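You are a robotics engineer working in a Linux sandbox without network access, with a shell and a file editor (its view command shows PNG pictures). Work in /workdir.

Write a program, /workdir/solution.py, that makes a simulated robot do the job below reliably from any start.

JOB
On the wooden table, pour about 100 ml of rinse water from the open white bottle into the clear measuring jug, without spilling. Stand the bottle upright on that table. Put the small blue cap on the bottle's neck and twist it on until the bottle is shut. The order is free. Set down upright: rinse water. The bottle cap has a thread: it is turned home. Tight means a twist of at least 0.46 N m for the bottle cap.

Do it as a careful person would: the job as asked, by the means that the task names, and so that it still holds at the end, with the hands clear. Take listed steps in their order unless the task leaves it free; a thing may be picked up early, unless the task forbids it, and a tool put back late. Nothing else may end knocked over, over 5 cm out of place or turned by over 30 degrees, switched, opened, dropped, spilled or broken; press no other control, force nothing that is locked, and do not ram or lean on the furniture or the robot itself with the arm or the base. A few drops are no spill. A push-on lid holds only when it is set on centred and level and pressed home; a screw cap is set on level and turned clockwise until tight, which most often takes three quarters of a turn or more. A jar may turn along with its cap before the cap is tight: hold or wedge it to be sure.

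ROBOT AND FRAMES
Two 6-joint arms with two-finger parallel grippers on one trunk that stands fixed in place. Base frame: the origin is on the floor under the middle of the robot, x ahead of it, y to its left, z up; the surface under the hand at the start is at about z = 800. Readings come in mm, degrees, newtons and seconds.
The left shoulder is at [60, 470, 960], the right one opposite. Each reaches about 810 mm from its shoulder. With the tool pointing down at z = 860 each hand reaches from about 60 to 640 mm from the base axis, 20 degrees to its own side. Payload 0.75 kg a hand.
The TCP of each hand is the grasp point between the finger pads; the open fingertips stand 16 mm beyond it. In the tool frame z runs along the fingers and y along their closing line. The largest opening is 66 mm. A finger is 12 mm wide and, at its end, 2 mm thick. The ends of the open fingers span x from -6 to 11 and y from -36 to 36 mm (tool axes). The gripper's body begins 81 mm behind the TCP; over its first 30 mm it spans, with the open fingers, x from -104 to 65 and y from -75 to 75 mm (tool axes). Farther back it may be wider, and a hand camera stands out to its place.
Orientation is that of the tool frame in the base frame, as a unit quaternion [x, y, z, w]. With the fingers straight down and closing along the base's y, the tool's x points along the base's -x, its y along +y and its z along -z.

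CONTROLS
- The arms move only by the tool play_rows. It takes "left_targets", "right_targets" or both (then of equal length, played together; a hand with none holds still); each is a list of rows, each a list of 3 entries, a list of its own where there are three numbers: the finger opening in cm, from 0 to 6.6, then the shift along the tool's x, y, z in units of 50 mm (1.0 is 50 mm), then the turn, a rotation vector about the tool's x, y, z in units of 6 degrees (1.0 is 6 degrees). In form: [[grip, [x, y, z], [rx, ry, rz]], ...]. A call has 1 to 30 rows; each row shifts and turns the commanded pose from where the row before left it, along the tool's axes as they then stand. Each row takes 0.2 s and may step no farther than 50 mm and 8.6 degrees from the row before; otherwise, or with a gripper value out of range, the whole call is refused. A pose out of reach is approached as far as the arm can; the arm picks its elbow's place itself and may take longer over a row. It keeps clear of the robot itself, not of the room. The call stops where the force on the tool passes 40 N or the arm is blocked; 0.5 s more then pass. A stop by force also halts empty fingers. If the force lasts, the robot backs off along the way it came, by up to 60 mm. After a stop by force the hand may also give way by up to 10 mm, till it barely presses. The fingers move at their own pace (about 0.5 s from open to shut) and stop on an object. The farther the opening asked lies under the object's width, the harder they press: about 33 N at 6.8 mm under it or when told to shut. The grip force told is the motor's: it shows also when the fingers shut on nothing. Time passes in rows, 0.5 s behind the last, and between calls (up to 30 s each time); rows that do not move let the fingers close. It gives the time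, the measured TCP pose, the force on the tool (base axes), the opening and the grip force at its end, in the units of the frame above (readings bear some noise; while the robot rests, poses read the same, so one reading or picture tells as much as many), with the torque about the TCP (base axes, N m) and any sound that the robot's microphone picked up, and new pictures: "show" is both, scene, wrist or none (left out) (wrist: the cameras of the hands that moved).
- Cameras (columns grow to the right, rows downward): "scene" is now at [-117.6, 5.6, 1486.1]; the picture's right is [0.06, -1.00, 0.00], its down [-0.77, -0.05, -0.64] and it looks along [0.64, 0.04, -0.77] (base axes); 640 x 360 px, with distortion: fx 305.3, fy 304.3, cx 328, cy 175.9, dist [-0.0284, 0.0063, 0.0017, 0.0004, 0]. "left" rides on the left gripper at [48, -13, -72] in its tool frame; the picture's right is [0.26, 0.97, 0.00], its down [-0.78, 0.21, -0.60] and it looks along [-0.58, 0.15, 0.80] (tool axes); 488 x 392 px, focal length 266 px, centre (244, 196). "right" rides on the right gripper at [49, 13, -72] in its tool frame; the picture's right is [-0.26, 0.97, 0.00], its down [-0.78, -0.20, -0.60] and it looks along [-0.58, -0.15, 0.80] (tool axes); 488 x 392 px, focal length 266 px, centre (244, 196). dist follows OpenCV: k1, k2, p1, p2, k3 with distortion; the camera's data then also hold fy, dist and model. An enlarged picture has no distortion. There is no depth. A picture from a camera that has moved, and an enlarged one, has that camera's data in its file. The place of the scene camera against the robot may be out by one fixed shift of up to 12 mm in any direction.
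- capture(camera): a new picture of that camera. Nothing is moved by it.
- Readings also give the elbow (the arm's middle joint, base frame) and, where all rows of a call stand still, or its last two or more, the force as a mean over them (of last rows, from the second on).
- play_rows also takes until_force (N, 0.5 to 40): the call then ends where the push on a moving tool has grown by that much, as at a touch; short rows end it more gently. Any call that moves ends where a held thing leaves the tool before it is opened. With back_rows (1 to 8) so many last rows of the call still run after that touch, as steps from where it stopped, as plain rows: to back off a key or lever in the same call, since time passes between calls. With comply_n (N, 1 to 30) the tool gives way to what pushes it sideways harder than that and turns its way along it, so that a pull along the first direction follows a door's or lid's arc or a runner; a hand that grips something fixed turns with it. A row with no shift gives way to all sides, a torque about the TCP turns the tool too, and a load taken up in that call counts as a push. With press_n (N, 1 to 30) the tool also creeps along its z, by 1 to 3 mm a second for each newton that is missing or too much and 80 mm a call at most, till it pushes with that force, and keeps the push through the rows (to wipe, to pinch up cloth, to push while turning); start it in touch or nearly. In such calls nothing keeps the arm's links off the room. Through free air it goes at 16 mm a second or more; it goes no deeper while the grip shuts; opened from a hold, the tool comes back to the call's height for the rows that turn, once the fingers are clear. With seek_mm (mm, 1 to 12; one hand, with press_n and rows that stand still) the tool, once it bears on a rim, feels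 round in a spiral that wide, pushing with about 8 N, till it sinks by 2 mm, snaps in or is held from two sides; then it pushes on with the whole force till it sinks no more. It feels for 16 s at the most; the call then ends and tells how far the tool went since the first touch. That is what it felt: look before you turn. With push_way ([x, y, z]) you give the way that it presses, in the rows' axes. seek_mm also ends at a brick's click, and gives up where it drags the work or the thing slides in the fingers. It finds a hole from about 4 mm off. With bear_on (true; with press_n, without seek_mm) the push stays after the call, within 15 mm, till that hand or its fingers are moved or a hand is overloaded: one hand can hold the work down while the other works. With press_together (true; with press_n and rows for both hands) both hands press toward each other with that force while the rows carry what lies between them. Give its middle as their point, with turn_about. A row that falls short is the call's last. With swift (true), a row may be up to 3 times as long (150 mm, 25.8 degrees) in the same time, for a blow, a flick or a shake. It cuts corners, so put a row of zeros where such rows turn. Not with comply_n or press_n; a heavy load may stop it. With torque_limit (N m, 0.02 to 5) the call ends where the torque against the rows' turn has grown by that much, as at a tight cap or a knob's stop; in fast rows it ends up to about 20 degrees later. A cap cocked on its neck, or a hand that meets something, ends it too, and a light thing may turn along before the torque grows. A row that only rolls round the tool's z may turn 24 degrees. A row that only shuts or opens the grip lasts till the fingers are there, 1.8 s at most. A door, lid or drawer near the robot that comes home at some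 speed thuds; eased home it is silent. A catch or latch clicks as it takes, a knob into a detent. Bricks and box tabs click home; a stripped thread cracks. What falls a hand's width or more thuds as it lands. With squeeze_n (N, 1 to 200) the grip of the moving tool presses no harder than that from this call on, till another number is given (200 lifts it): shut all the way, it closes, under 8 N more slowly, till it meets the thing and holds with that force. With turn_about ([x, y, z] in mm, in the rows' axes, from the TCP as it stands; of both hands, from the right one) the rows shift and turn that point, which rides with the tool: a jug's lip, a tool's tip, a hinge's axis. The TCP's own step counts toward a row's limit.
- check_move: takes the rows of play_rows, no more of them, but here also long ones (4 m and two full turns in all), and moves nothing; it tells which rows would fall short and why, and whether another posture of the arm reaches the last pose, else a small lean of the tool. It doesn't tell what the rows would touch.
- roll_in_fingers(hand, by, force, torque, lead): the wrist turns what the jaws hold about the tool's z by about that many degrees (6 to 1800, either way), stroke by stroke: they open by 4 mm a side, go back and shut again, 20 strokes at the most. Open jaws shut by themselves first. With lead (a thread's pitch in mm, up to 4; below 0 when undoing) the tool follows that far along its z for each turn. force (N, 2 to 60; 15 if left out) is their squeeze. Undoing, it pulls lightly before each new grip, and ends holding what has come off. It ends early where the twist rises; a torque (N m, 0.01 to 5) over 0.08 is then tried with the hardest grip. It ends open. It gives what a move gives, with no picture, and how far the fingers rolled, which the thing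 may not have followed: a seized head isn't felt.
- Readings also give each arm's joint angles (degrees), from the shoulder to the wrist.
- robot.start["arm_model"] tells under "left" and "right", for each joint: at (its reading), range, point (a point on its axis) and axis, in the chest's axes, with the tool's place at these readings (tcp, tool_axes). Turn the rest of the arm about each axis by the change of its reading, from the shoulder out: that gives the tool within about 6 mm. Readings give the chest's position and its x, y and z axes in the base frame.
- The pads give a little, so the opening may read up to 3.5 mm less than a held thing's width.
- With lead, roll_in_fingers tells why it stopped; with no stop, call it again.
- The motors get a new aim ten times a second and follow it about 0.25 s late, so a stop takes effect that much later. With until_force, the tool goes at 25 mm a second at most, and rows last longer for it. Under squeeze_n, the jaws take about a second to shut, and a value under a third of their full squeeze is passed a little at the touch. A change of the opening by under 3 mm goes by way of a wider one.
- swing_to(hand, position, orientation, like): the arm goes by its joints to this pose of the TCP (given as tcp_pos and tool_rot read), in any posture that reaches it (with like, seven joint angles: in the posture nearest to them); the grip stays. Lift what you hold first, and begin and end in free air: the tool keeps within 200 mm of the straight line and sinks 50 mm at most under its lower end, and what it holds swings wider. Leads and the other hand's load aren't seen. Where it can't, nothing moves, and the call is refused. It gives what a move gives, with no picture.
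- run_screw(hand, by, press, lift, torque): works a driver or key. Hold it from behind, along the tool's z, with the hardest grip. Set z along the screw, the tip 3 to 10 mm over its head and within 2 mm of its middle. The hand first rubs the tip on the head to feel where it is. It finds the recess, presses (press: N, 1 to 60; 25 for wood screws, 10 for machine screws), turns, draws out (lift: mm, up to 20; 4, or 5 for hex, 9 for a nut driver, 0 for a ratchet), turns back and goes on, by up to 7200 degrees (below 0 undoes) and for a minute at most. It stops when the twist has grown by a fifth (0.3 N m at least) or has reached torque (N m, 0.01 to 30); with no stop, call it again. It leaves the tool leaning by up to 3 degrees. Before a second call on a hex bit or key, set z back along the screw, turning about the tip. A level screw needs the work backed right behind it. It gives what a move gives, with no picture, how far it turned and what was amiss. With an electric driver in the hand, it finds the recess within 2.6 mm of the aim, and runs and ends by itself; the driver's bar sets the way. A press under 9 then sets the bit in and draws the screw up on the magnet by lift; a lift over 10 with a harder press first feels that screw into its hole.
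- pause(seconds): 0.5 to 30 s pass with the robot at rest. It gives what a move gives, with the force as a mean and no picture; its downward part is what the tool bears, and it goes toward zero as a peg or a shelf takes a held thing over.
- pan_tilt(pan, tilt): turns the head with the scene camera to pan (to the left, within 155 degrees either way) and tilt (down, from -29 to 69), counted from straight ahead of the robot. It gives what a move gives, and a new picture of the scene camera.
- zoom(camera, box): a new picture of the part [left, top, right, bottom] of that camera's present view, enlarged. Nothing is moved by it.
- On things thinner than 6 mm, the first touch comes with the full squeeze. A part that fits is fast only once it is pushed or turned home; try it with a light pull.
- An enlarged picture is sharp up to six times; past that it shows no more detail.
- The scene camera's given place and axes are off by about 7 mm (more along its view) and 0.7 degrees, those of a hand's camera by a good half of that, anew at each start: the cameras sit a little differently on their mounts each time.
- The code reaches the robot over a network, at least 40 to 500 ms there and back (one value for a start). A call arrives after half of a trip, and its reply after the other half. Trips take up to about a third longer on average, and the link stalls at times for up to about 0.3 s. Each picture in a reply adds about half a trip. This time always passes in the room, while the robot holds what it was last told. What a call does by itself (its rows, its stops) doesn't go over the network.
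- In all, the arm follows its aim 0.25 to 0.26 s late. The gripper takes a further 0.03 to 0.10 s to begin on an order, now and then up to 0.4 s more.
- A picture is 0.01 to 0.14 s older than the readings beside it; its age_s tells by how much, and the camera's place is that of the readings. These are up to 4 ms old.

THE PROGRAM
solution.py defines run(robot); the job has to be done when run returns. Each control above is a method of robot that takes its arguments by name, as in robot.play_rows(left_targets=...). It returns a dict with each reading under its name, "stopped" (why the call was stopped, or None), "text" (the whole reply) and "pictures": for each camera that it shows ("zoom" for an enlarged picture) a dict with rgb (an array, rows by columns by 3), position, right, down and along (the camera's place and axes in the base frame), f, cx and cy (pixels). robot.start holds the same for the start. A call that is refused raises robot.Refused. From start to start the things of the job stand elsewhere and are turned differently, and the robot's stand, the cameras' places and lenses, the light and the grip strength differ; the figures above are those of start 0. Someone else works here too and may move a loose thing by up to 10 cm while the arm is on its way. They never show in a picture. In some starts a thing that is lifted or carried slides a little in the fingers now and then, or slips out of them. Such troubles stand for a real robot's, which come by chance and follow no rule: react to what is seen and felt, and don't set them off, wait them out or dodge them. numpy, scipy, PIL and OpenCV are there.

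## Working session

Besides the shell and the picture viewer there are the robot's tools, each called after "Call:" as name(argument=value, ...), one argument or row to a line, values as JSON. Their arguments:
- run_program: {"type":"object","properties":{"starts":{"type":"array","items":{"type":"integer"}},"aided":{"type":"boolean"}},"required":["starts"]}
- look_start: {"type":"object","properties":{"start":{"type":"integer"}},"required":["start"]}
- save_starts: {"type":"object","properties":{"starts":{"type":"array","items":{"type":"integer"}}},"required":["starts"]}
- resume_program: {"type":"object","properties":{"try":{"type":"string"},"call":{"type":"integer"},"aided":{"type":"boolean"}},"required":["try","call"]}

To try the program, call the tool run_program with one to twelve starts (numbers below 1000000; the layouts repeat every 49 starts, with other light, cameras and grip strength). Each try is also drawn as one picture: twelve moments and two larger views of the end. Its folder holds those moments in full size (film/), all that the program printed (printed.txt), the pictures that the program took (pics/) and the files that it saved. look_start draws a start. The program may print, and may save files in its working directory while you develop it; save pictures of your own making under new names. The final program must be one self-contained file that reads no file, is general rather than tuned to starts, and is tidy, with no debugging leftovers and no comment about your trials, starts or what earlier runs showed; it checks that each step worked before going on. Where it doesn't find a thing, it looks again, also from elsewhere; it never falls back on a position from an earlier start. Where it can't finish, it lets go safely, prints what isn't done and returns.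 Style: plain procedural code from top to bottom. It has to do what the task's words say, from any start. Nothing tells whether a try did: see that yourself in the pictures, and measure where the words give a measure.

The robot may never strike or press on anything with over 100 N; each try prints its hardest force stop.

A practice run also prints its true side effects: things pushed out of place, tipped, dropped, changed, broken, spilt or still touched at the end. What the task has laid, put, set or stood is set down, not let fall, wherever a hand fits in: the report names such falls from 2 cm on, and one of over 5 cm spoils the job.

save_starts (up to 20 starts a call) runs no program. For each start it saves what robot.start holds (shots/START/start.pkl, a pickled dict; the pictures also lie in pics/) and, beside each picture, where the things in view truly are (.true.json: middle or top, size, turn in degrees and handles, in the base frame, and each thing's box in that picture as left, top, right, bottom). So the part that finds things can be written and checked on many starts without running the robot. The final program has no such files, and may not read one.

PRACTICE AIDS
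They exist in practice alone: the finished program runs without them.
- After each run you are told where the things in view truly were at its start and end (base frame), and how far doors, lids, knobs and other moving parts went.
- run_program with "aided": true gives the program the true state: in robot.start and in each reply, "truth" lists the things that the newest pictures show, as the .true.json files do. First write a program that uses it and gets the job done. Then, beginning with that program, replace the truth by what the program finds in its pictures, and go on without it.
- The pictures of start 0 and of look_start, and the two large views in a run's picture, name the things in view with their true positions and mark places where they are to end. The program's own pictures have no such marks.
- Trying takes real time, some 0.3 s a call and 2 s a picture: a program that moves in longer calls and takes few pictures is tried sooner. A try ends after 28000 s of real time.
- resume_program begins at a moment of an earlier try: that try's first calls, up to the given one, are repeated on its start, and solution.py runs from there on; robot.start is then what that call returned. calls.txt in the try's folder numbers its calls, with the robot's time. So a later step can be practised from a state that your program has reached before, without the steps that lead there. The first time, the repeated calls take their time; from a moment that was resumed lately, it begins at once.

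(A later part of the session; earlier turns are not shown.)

```bash
cd /workdir; ls dev; wc -l dev/p[1-9]_*.py; cat dev/p1_core.py
```

```text
chk.py
e1.py
e10.py
e11.py
e12.py
e13.py
e14.py
e15.py
e16.py
e17.py
e2.py
e3.py
e4.py
e5.py
e6.py
e7.py
e8.py
e9.py
fit.py
lay.py
lib0.py
lib1.py
m.png
m0.png
m1.png
mont.py
notips.pkl
old
ortho.py
p1_core.py
p2_view.py
p3_shapes.py
p4_room.py
p5_calib.py
p6_find.py
p7_plan.py
p8_pour.py
p9_cap.py
prof.py
reg.py
t1.py
t10.py
t11.py
t12.py
t13.py
t14.py
t15.py
t16.py
t17.py
t18.py
t19.py
t2.py
t20.py
t21.py
t22.py
t23.py
t24.py
t25.py
t3.py
t4.py
t5.py
t6.py
t7.py
t8.py
t9.py
v.py
vis.py
x_cap.py
x_common.py
x_log.py
  255 dev/p1_core.py
  173 dev/p2_view.py
  130 dev/p3_shapes.py
  123 dev/p4_room.py
  171 dev/p5_calib.py
   97 dev/p6_find.py
  131 dev/p7_plan.py
  236 dev/p8_pour.py
  251 dev/p9_cap.py
 1567 total
"""Pour about 100 ml from the bottle into the jug, stand the bottle up and screw its cap on.

Lengths are in mm and angles in degrees, in the robot's base frame unless said otherwise.
"""
from types import SimpleNamespace

import cv2
import numpy as np
from scipy.optimize import least_squares
from scipy.spatial import cKDTree
from scipy.spatial.transform import Rotation

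X, Y, Z = np.eye(3)
HANDS = ("left", "right")
TABLE = 800.0


class GiveUp(Exception):
    """A step has failed for good."""


# ---------------------------------------------------------------- arm geometry

SIDE = {"left": -1.0, "right": 1.0}
SHOULDER = {"left": np.array([60.0, 470, 960]), "right": np.array([60.0, -470, 960])}
UPPER_ARM = np.array([60.0, 0, 300])
FOREARM, WRIST_TO_TCP = 300.0, 199.7
JOINT_RANGE = np.array([[-175, 175], [-104, 70], [2, 178], [-175, 175], [-105, 126], [-175, 175]])


def unit(v):
    return v / np.linalg.norm(v, axis=-1, keepdims=True)


def turn(vector):
    """Rotation matrix of a rotation vector."""
    return cv2.Rodrigues(np.radians(np.asarray(vector, float)))[0]


def turn_of(matrix):
    """Rotation vector of a rotation matrix."""
    return np.degrees(Rotation.from_matrix(matrix).as_rotvec())


def heading(vector):
    return np.degrees(np.arctan2(vector[1], vector[0]))


def toward(yaw):
    return turn(Z * yaw)[:, 0]


def from_side(yaw, pitch=0.0, roll=0.0):
    """Tool pointing along a heading, its camera on top, then pitched down and rolled."""
    return turn(Z * yaw) @ turn(Y * (90 + pitch)) @ turn(Z * (180 + roll))


def from_above(yaw):
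    return turn(Z * yaw) @ turn(Y * 180)


def chain(hand, q):
    """TCP, tool axes, elbow and wrist at the six joint angles q."""
    side = SIDE[hand]
    axes = turn(Z * side * q[0]) @ turn(Y * q[1])
    elbow = SHOULDER[hand] + axes @ UPPER_ARM
    axes = axes @ turn(Y * q[2])
    wrist = elbow + axes[:, 2] * FOREARM
    axes = axes @ turn(Z * side * q[3]) @ turn(Y * q[4]) @ turn(Z * side * q[5])
    return wrist + axes[:, 2] * WRIST_TO_TCP, axes, elbow, wrist


def forward(hand, q):
    return chain(hand, q)[:2]


def posture(hand, tcp, axes):
    """The joint angles, elbow up and wrist unflipped, that give a tool pose; None if it is out of reach."""
    side, upper = SIDE[hand], np.linalg.norm(UPPER_ARM)
    wrist = tcp - axes[:, 2] * WRIST_TO_TCP - SHOULDER[hand]
    reach = np.linalg.norm(wrist)
    if not 50 < reach < upper + FOREARM - 1:
        return None
    rise = np.arcsin(wrist[2] / reach)
    upper_rise = rise + np.arccos((upper ** 2 + reach ** 2 - FOREARM ** 2) / (2 * upper * reach))
    fore_rise = rise - np.arccos((FOREARM ** 2 + reach ** 2 - upper ** 2) / (2 * FOREARM * reach))
    lift = 90 - np.degrees(upper_rise + np.arctan2(UPPER_ARM[0], UPPER_ARM[2]))
    bend = 90 - np.degrees(fore_rise) - lift
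    rest = (turn(Z * heading(wrist)) @ turn(Y * (lift + bend))).T @ axes
    return np.array([side * heading(wrist), lift, bend, side * heading(rest[:, 2]),
                     np.degrees(np.arccos(np.clip(rest[2, 2], -1, 1))), side * heading(rest[2] * [-1, 1, 1])])


def jacobian(hand, q, point):
    """Shift (mm) and turn (degrees) of a point of the tool per degree of each joint."""
    tcp, axes = forward(hand, q)
    columns = []
    for step in np.eye(6) * 0.01:
        tcp1, axes1 = forward(hand, q + step)
        columns.append(np.r_[tcp1 - tcp + (axes1 - axes) @ point, turn_of(axes1 @ axes.T)] / 0.01)
    return np.array(columns).T


def eased(steps):
    """Fractions from 0 to 1 that start and end softly, none of them over 1 / steps apart."""
    count = int(np.ceil(steps)) + (2 if steps > 2 else 0)
    speed = np.minimum(1.0, 0.5 * np.minimum(np.arange(count) + 1, count - np.arange(count)))
    return np.cumsum(speed) / speed.sum()


def line_path(hand, q, poses, mm=25.0, degrees=6.0):
    """Joint angles along straight moves from q through tool poses; None if the arm cannot follow them."""
    path = [q]
    for tcp, axes in poses:
        if path[-1] is None:
            return None
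        tcp0, axes0 = forward(hand, path[-1])
        spin = turn_of(axes0.T @ axes)
        for t in eased(max(np.linalg.norm(tcp - tcp0) / mm, np.linalg.norm(spin) / degrees, 1)):
            q = posture(hand, tcp0 + (tcp - tcp0) * t, axes0 @ turn(spin * t))
            if q is None or np.abs(q - path[-1]).max() > 30 + degrees:
                return None
            path.append(q)
    return path


def joint_path(hand, q0, q1, mm=35.0, degrees=7.0):
    """Joint angles along a move that is straight in joint space."""
    poses = [forward(hand, q0 + (q1 - q0) * t) for t in np.linspace(0, 1, 13)]
    steps = max(max(np.linalg.norm(b[0] - a[0]) / mm, np.linalg.norm(turn_of(a[1].T @ b[1])) / degrees)
                for a, b in zip(poses, poses[1:])) * 12
    return [q0] + [q0 + (q1 - q0) * t for t in eased(max(steps, np.abs(q1 - q0).max() / 10, 1))]


# ---------------------------------------------------------------- moving the arms

# A joint stays put while its aim lies within this many degrees of the point of balance.
STICKING = np.array([0.10, 1.0, 0.28, 0.12, 0.2, 0.2])
MOST_SAG = np.array([1.0, 3.5, 2.0, 1.5, 2.0, 1.5])


def read_joints(reply, hand):
    return np.delete(np.array(reply[hand + "_joint angles"], float), 2)


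def read_pose(reply, hand):
    return np.array(reply[hand + "_tcp_pos"], float), Rotation.from_quat(reply[hand + "_tool_rot"]).as_matrix()


def new_arm(reply, hand):
    """What is kept of an arm: its calibration, its aim and where its joints sit in their friction."""
    tcp, axes = read_pose(reply, hand)
    camera = reply["pictures"][hand]
    eye_axes = np.array([camera["right"], camera["down"], camera["along"]]).T
    return SimpleNamespace(offsets=np.zeros(6), eye=axes.T @ (camera["position"] - tcp),
                           eye_axes=turn(turn_of(axes.T @ eye_axes)), aim=(tcp, axes),
                           sag=np.zeros(6), slack=np.zeros(6), grip=6.6, load=None)


def joints(job, hand):
    """True joint angles."""
    return read_joints(job.now, hand) + job.arms[hand].offsets


def true_pose(hand, read_q, read_tcp, offsets):
    """True tool pose; the TCP's reading is finer than those of the joints."""
    tcp, axes = forward(hand, read_q + offsets)
    return tcp + read_tcp - forward(hand, read_q)[0], axes


def tool_pose(job, hand):
    return true_pose(hand, read_joints(job.now, hand), read_pose(job.now, hand)[0], job.arms[hand].offsets)


def opening(job, hand):
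    return job.now[hand + "_opening"]


def play(job, hand, aims, rest=1, **options):
    """Lead the arm's aim through joint angles. Returns why the robot stopped early, or None."""
    arm = job.arms[hand]
    rows = []
    for q in aims:
        tcp, axes = forward(hand, q)
        spin = turn_of(arm.aim[1].T @ axes)
        shift = tcp - arm.aim[0]
        parts = int(max(np.linalg.norm(shift) / 48, np.linalg.norm(spin) / 8.4)) + 1
        for part in range(parts):
            step = (arm.aim[1] @ turn(spin * part / parts)).T @ shift / parts
            rows.append([arm.grip, (step / 50).tolist(), (spin / parts / 6).tolist()])
        arm.aim = (tcp, axes)
    rows += [[arm.grip, [0, 0, 0], [0, 0, 0]]] * rest
    for first in range(0, len(rows), 30):
        job.now = job.robot.play_rows(**{hand + "_targets": rows[first:first + 30]}, **options)
        if job.now["stopped"]:
            log('STOPPED', hand, job.now["text"])
            arm.aim, arm.slack = read_pose(job.now, hand), np.zeros(6)
            return job.now["stopped"]
    return None


def follow(job, hand, path, slack=None, free=True, **options):
    """Move along true joint angles, leading each joint by its sag and friction.

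    `slack` sets the friction lead outright; a move that is not `free` may end in contact.
    """
    arm = job.arms[hand]
    aims = []
    for before, q in zip(path, path[1:]):
        arm.slack = np.clip(arm.slack + 8 * (q - before) / STICKING, -1, 1) if slack is None else slack
        aims.append(q - arm.offsets + arm.sag + arm.slack * STICKING)
    stopped = play(job, hand, aims, **options)
    if free and not stopped:
        lag = aims[-1] - read_joints(job.now, hand) - arm.slack * STICKING
        arm.sag = np.clip(lag, -MOST_SAG, MOST_SAG)
    return stopped


def pose_error(job, hand, goal, axes, point):
    tcp, now_axes = tool_pose(job, hand)
    return np.r_[goal - tcp - now_axes @ point, turn_of(axes @ now_axes.T)]


def nudge(job, hand, error, point, fine=False, **options):
    """One small move against a pose error. A fine one leaves the elbow, which is erratic, at rest."""
    q = joints(job, hand)
    weights = np.array([1, 1, 1] + [0.7 if fine else 3.0] * 3)
    matrix = jacobian(hand, q, point) * weights[:, None]
    damping = np.diag([0.3, 0.3, 100.0 if fine else 0.5, 0.3, 0.3, 0.3])
    step = np.linalg.lstsq(np.vstack([matrix, damping]), np.r_[error * weights, np.zeros(6)], rcond=None)[0]
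    step[np.linalg.norm(matrix, axis=0) * np.abs(step) < 0.2] = 0
    return follow(job, hand, [q, q + step], slack=np.sign(step), **options)


def settle(job, hand, goal, axes, within=1.5, point=np.zeros(3), tries=8):
    """Creep until a point of the tool is at the goal. Returns the distance that is left."""
    for _ in range(tries):
        error = pose_error(job, hand, goal, axes, point)
        distance, angle = np.linalg.norm(error[:3]), np.linalg.norm(error[3:])
        if distance < within and angle < 1.2:
            break
        nudge(job, hand, error, point, fine=distance < 3 and angle < 1.0 and axes[2, 2] < -0.9)
    log('  settled', hand, _, pose_error(job, hand, goal, axes, point).round(1), job.arms[hand].sag.round(2))
    return np.linalg.norm(pose_error(job, hand, goal, axes, point)[:3])


def set_grip(job, hand, width):
    job.arms[hand].grip = width / 10
    play(job, hand, [], rest=4)


def relax(job, hand):
    """Bring the aim back to where the arm is, so that it no longer presses on anything."""
    q = joints(job, hand)
    follow(job, hand, [q, q], slack=np.zeros(6), free=False)
```

```bash
cd /workdir; cat dev/p2_view.py dev/p3_shapes.py
```

```text
# ---------------------------------------------------------------- cameras and outlines

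def picture_axes(picture):
    return turn(turn_of(np.array([picture["right"], picture["down"], picture["along"]]).T))


def make_view(picture, position, axes):
    """A picture together with its camera's true place and axes."""
    rgb = np.ascontiguousarray(picture["rgb"][:, :, :3])
    soft = cv2.GaussianBlur(rgb.astype(np.float32), (0, 0), 0.8)
    return SimpleNamespace(rgb=rgb, position=position, axes=axes, size=np.array(rgb.shape[1::-1]),
                           focal=np.array([picture["f"], picture.get("fy", picture["f"])], float),
                           centre=np.array([picture["cx"], picture["cy"]], float),
                           dist=picture.get("dist"), soft=soft,
                           blue=(soft[..., 2] - soft[..., 0]) / (soft[..., 2] + soft[..., 0] + 20))


def placed(view, position, axes):
    return SimpleNamespace(**{**vars(view), "position": position, "axes": axes})


def project(view, points):
    """Pixel places of points; those behind the camera land far outside the picture."""
    local = (np.asarray(points, float) - view.position) @ view.axes
    xy = np.where(local[..., 2:] > 1, local[..., :2] / np.maximum(local[..., 2:], 1), 9.0)
    if view.dist is not None:
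        k1, k2, p1, p2, _ = view.dist
        x, y = xy[..., 0], xy[..., 1]
        r2 = np.minimum(x * x + y * y, 3.0)
        xy = xy * (1 + k1 * r2 + k2 * r2 * r2)[..., None] + np.stack(
            [2 * p1 * x * y + p2 * (r2 + 2 * x * x), p1 * (r2 + 2 * y * y) + 2 * p2 * x * y], -1)
    return xy * view.focal + view.centre


def along_rays(position, rays, height):
    return position + rays * (height - position[2]) / rays[..., 2:]


def on_plane(view, pixels, height):
    """Where the rays through pixels of an undistorted view meet a level plane."""
    xy = (np.asarray(pixels, float) - view.centre) / view.focal
    return along_rays(view.position, np.concatenate([xy, np.ones_like(xy[..., :1])], -1) @ view.axes.T, height)


def in_picture(view, pixels, border=1.0):
    return np.all((pixels > border) & (pixels < view.size - border), -1)


def sample(image, pixels):
    """Interpolated image values at a table of pixel places."""
    return cv2.remap(image, (pixels - 0.5).astype(np.float32), None, cv2.INTER_LINEAR,
                     borderMode=cv2.BORDER_REPLICATE)


def camera_pose(job, name):
    if name == "scene":
        position, axes = job.scene_pose
        return position + job.scene_error[3:], axes @ turn(job.scene_error[:3])
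    tcp, axes = tool_pose(job, name)
    return tcp + axes @ job.arms[name].eye, axes @ job.arms[name].eye_axes


def lens_of(job, name):
    """A camera's whole view as it now stands, without taking a picture."""
    return placed(job.lenses[name], *camera_pose(job, name))


def look(job, name):
    """A whole picture of a camera."""
    return make_view(job.robot.capture(camera=name)["pictures"][name], *camera_pose(job, name))


def look_box(job, name, box):
    """An enlarged picture of a box of pixels."""
    reply = job.robot.zoom(camera=name, box=[int(round(edge)) for edge in box])
    return make_view(reply["pictures"]["zoom"], *camera_pose(job, name))


def look_at(job, name, point, radius):
    """An enlarged picture of a ball round a point, or of as much of it as the camera has in view."""
    lens = lens_of(job, name)
    pixels = project(lens, point + radius * np.vstack([np.eye(3), -np.eye(3)]) @ lens.axes.T)
    share = np.clip((np.ptp(pixels, axis=0) / lens.size).max(), 1 / 6, 0.95)
    corner = np.clip(pixels.mean(0) - share * lens.size / 2, 0, (1 - share) * lens.size)
    return look_box(job, name, np.r_[corner, corner + share * lens.size])


def circles(profile, count=48):
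    """Points of a round body, given as (radius, height) pairs, in its own frame."""
    angles = np.linspace(0, 2 * np.pi, count, endpoint=False)
    return np.vstack([np.c_[r * np.cos(angles), r * np.sin(angles), np.full(count, z)] for r, z in profile])


def leaning(lean):
    """Axes of a body that leans by a rotation vector about x and y."""
    return turn([lean[0], lean[1], 0])


def silhouette(view, points):
    """Indices of the points that make up the outline of a convex body."""
    return cv2.convexHull(project(view, points).astype(np.float32), returnPoints=False)[:, 0]


def outline(view, shape, origin, axes, count=90):
    """Evenly spread points on the outline of a convex shape, and their outward normals in the picture."""
    corners = shape[silhouette(view, origin + shape @ axes.T)]
    corners = np.vstack([corners, corners[:1]])
    pixels = project(view, origin + corners @ axes.T)
    steps = np.diff(pixels, axis=0)
    run = np.r_[0, np.cumsum(np.linalg.norm(steps, axis=1) + 1e-6)]
    places = (np.arange(count) + 0.5) / count * run[-1]
    points = np.stack([np.interp(places, run, corners[:, k]) for k in range(3)], 1)
    normals = unit(steps[np.searchsorted(run, places) - 1][:, ::-1] * [1, -1] + 1e-9)
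    outward = np.sum(normals * (project(view, origin + points @ axes.T) - pixels.mean(0)), 1)
    return points, normals * np.sign(outward)[:, None]


def covered(view, pixels, points, margin=2.0):
    """Which pixels lie within the outline of a convex body."""
    hull = cv2.convexHull(project(view, points).astype(np.float32))
    return np.array([cv2.pointPolygonTest(hull, (float(u), float(v)), True) > -margin for u, v in pixels], bool)


def find_edges(view, image, pixels, normals, reach, contrast):
    """Along each normal, the offset at which the image falls most steeply, and whether it does so clearly."""
    offsets = np.arange(-np.ceil(reach) - 3, np.ceil(reach) + 4)
    places = pixels[:, None] + normals[:, None] * offsets[None, :, None]
    values = sample(image, places)
    fall = values[:, :-2] - values[:, 2:]
    best = 2 + np.argmax(fall[:, 2:-2] * (1 - 0.3 * (offsets[3:-3] / (reach + 1)) ** 2), 1)
    rows = np.arange(len(pixels))
    before, peak, after = (fall[rows, best + k] for k in (-1, 0, 1))
    shift = np.clip((after - before) / (2 * np.maximum(2 * peak - before - after, 1e-6)), -1, 1)
    clear = (values[rows, best - 1] - values[rows, best + 3] > contrast) & (peak >= np.maximum(before, after))
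    return offsets[best + 1] + shift, clear & in_picture(view, places[rows, best + 1], 3)


def fit_outline(views, edges_of, start, spread, reaches):
    """Fit a pose (x, y, z and a lean about x and y) to edges in pictures.

    edges_of(view, origin, axes) lists (points, normals, image, contrast); `spread` tells how far each
    number may be from `start`; the search narrows through `reaches`, in mm.
    Returns the pose, and the share of the edge points in view that agree with it.
    """
    start, spread = np.array(start, float), np.array(spread, float)
    pose = start.copy()
    for reach in reaches:
        origin, axes = pose[:3], leaning(pose[3:])
        matches, sought = [], 0
        for view in views:
            scale = view.focal[0] / max((origin - view.position) @ view.axes[:, 2], 30.0)
            for points, normals, image, contrast in edges_of(view, origin, axes):
                if len(points):
                    pixels = project(view, origin + points @ axes.T)
                    offsets, clear = find_edges(view, image, pixels, normals, max(reach * scale, 2), contrast)
                    found = pixels + normals * offsets[:, None]
                    matches.append((view, points[clear], normals[clear], found[clear], max(0.15 * reach * scale, 0.6)))
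                    sought += in_picture(view, pixels, 3).sum()
        if sum(len(match[1]) for match in matches) < 12:
            return pose, 0.0

        def misses(x):
            return np.concatenate([np.sum((project(view, x[:3] + points @ leaning(x[3:]).T) - found) * normals, 1) / noise
                                   for view, points, normals, found, noise in matches])

        def residuals(x):
            miss = misses(x)
            return np.r_[np.sign(miss) * np.sqrt(np.log1p(miss ** 2)), (x - start) / spread]

        pose = least_squares(residuals, pose, x_scale=np.minimum(spread, 1), max_nfev=25).x
    return pose, np.sum(np.abs(misses(pose)) < 2.0) / max(sought, 30)


# ---------------------------------------------------------------- the things in pictures

BOTTLE_HEIGHT, CAP_HEIGHT = 188.0, 16.0
# Shapes of the bottle have their origin in the middle of its mouth, that of the cap in its open side.
NECK = circles([(16, 0), (16, -14.4)])
RING = circles([(17.87 + np.cos(a), -16.7 + np.sin(a)) for a in np.radians([-90, -45, 0, 45, 90])], 72)
BAND = circles([(36, -76), (36, -91)], 72)
CAP = circles([(18.6, 0), (19, 0.4), (19, 14.5), (18.8, 15.25), (18.25, 15.8), (17.5, 16)], 72)
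CAP_TOP = circles([(18.8, 15.1)], 72)
JUG_FOOT, WATER_FOOT = circles([(40, 1)], 72), circles([(47, 4.5)], 72)
JUG_FLOOR, ML_PER_MM = 3.6, 7.35
GOOD_FIT = 0.6
MAP_CELL = 2.0
MAP = np.stack(np.meshgrid(np.arange(150, 1270, MAP_CELL), np.arange(-480, 740, MAP_CELL), [TABLE],
                           indexing="ij"), -1)[:, :, 0]


def facing(view, points, origin, axes):
    """How squarely the wall of a round body faces the camera at points of it, from -1 to 1."""
    return np.sum(unit(points * [1, 1, 0]) * unit((view.position - origin) @ axes - points), 1)


def cap_edges(view, origin, axes):
    return [(*outline(view, CAP, origin, axes), view.blue, 0.12)]


def held_cap_edges(view, origin, axes):
    """The outline, and the near edge of the top, which tells how the cap leans."""
    points, normals = outline(view, CAP_TOP, origin, axes, 60)
    near = points[:, :2] @ unit(((view.position - origin) @ axes)[:2]) > 10
    return cap_edges(view, origin, axes) + [(points[near], normals[near], view.blue, 0.03)]


def ring_edges(view, origin, axes, hidden_by=()):
    """Edges of the blue ring on the neck, without those behind the neck or behind other convex bodies."""
    points, normals = outline(view, RING, origin, axes)
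    pixels = project(view, origin + points @ axes.T)
    seen = ~np.any([covered(view, pixels, body) for body in (origin + NECK @ axes.T, *hidden_by)], 0)
    return [(points[seen], normals[seen], view.blue, 0.12)]


def held_ring_edges(view, origin, axes):
    """The arc of the ring that shows between the fingers."""
    points, normals = outline(view, RING, origin, axes)
    near = facing(view, points, origin, axes) > 0.4
    return [(points[near], normals[near], view.blue, 0.08)]


def bottle_edges(view, origin, axes):
    """The ring, and the upper and lower edges of the label's blue band."""
    edges = ring_edges(view, origin, axes)
    for circle, outward in ((BAND[:72], -1), (BAND[72:], 1)):
        points, normals = outline(view, circle, origin, axes)
        near = facing(view, points, origin, axes) > 0.15
        edges.append((points[near], normals[near] * outward, view.blue, 0.12))
    return edges


def water_edges(view, origin, axes):
    """The near edge of the water on the jug's floor."""
    points, normals = outline(view, WATER_FOOT, origin, axes, 120)
    near = facing(view, points, origin, axes) > 0.1
    return [(points[near], normals[near], view.blue, 0.05)]


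def fit_jug_foot(view, place):
    """Match the thin dark ring in the jug's foot. Returns the share of it that shows, and the jug's place."""
    shade = np.log(view.soft[..., 1] + 5)
    dark = np.clip(cv2.GaussianBlur(shade, (0, 0), 2) - shade, 0, 0.03)
    for steps in (np.arange(-14, 14.1, 0.5), np.arange(-0.5, 0.51, 0.1)):
        places = place + np.stack(np.meshgrid(steps, steps, [0]), -1).reshape(-1, 3)
        pixels = project(view, places[:, None] + JUG_FOOT)
        values = sample(dark, pixels) * in_picture(view, pixels)
        place = places[values.sum(1).argmax()]
    inside, on, outside = sample(dark, project(view, place + JUG_FOOT * np.array([0.93, 1, 1.07])[:, None, None]))
    return np.mean(on - np.maximum(inside, outside) > 0.006), place


def fit_thing(view, thing, place, wet):
    """How well a thing that stands near a place agrees with a view, from 0 to 1, and where it stands."""
    if thing == "jug" and not wet:
        return fit_jug_foot(view, place)
    edges_of, height = {"bottle": (bottle_edges, BOTTLE_HEIGHT), "cap": (cap_edges, 0), "jug": (water_edges, 0)}[thing]
    pose, share = fit_outline([view], edges_of, [*place[:2], TABLE + height, 0, 0], [30, 30, 0.05, 0.05, 0.05],
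                              (10, 5, 2, 1))
    if thing == "jug" and share < GOOD_FIT:
        return fit_jug_foot(view, place)
    return share, np.r_[pose[:2], TABLE]


def overhead(view, image):
    """An image of a view laid out on the table, and where it has that in sight."""
    pixels = project(view, MAP)
    return sample(image, pixels), in_picture(view, pixels, 2)


def jug_guesses(view):
    """Middles of the discs on the table that are a little bluer than the wood round them."""
    blue, seen = overhead(view, view.blue)
    score = np.zeros(blue.shape)
    for way in circles([(1 / MAP_CELL, 0)], 24)[:, :2]:
        (inner, _), (outer, in_sight) = ([np.roll(layer, -np.round(way * radius).astype(int), (0, 1))
                                          for layer in (blue, seen)] for radius in (43, 55))
        score += np.clip(inner - outer, -0.03, 0.03) * in_sight * seen / 24
    peaks = (score > 0.012) & (score == cv2.dilate(score, np.ones((25, 25))))
    return MAP[peaks][np.argsort(-score[peaks])]


def blue_guesses(view, thing):
    """Places at which the strongly blue blobs of a view would put the cap or the bottle."""
    _, _, stats, middles = cv2.connectedComponentsWithStats((view.blue > 0.2).astype(np.uint8))
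    height, back, size = {"cap": (10, 0, 34), "bottle": (104, 26, 27)}[thing]
    places = on_plane(view, middles[1:] + 0.5, TABLE + height)
    away = places - view.position
    sizes = np.sqrt(stats[1:, cv2.CC_STAT_AREA]) * (away @ view.axes[:, 2]) / view.focal[0]
    places = places + unit(away * [1, 1, 0]) * back - Z * height
    return [places[k] for k in np.argsort(np.abs(sizes - size)) if 0.4 < sizes[k] / size < 1.7]


def water_in(view, jug):
    """Millilitres in the jug, from where the bluish water ends at the far wall, and the contrast of that edge."""
    levels = np.arange(0, 45, 0.1)[:, None]
    far = np.radians(heading(jug - view.position) + np.linspace(-55, 55, 45))
    radii = 47.7 + 0.077 * levels
    points = jug + np.stack([radii * np.cos(far), radii * np.sin(far), levels + 0 * far], -1)
    blue = sample(view.blue, project(view, points))
    fall = np.percentile(blue[:-16] - blue[16:], [30, 40, 50, 60, 70], 1).mean(0)
    return (levels[8 + fall.argmax(), 0] - JUG_FLOOR) * ML_PER_MM, fall.max()
```

```bash
cd /workdir; cat dev/x_log.py
```

```text
import pickle, time
np.set_printoptions(suppress=True, linewidth=220, legacy='1.25')
KEPT=[]; JOB=[]
def debug_start(job): JOB.append(job)
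def log(*a): print(*a, flush=True)
def slim(o):
    if isinstance(o,SimpleNamespace) and hasattr(o,'rgb'): return dict(view=1,rgb=o.rgb,position=o.position,axes=o.axes,f=o.focal[0],fy=o.focal[1],cx=o.centre[0],cy=o.centre[1],dist=o.dist)
    return o
def keep(*a): KEPT.append(tuple(slim(o) for o in a))
def dump():
    print('cpu',round(time.process_time()))
    for job in JOB: KEPT.append(('job',{k:v for k,v in vars(job).items() if k not in('robot','now','lenses')}))
    pickle.dump(KEPT,open('log.pkl','wb'))
```

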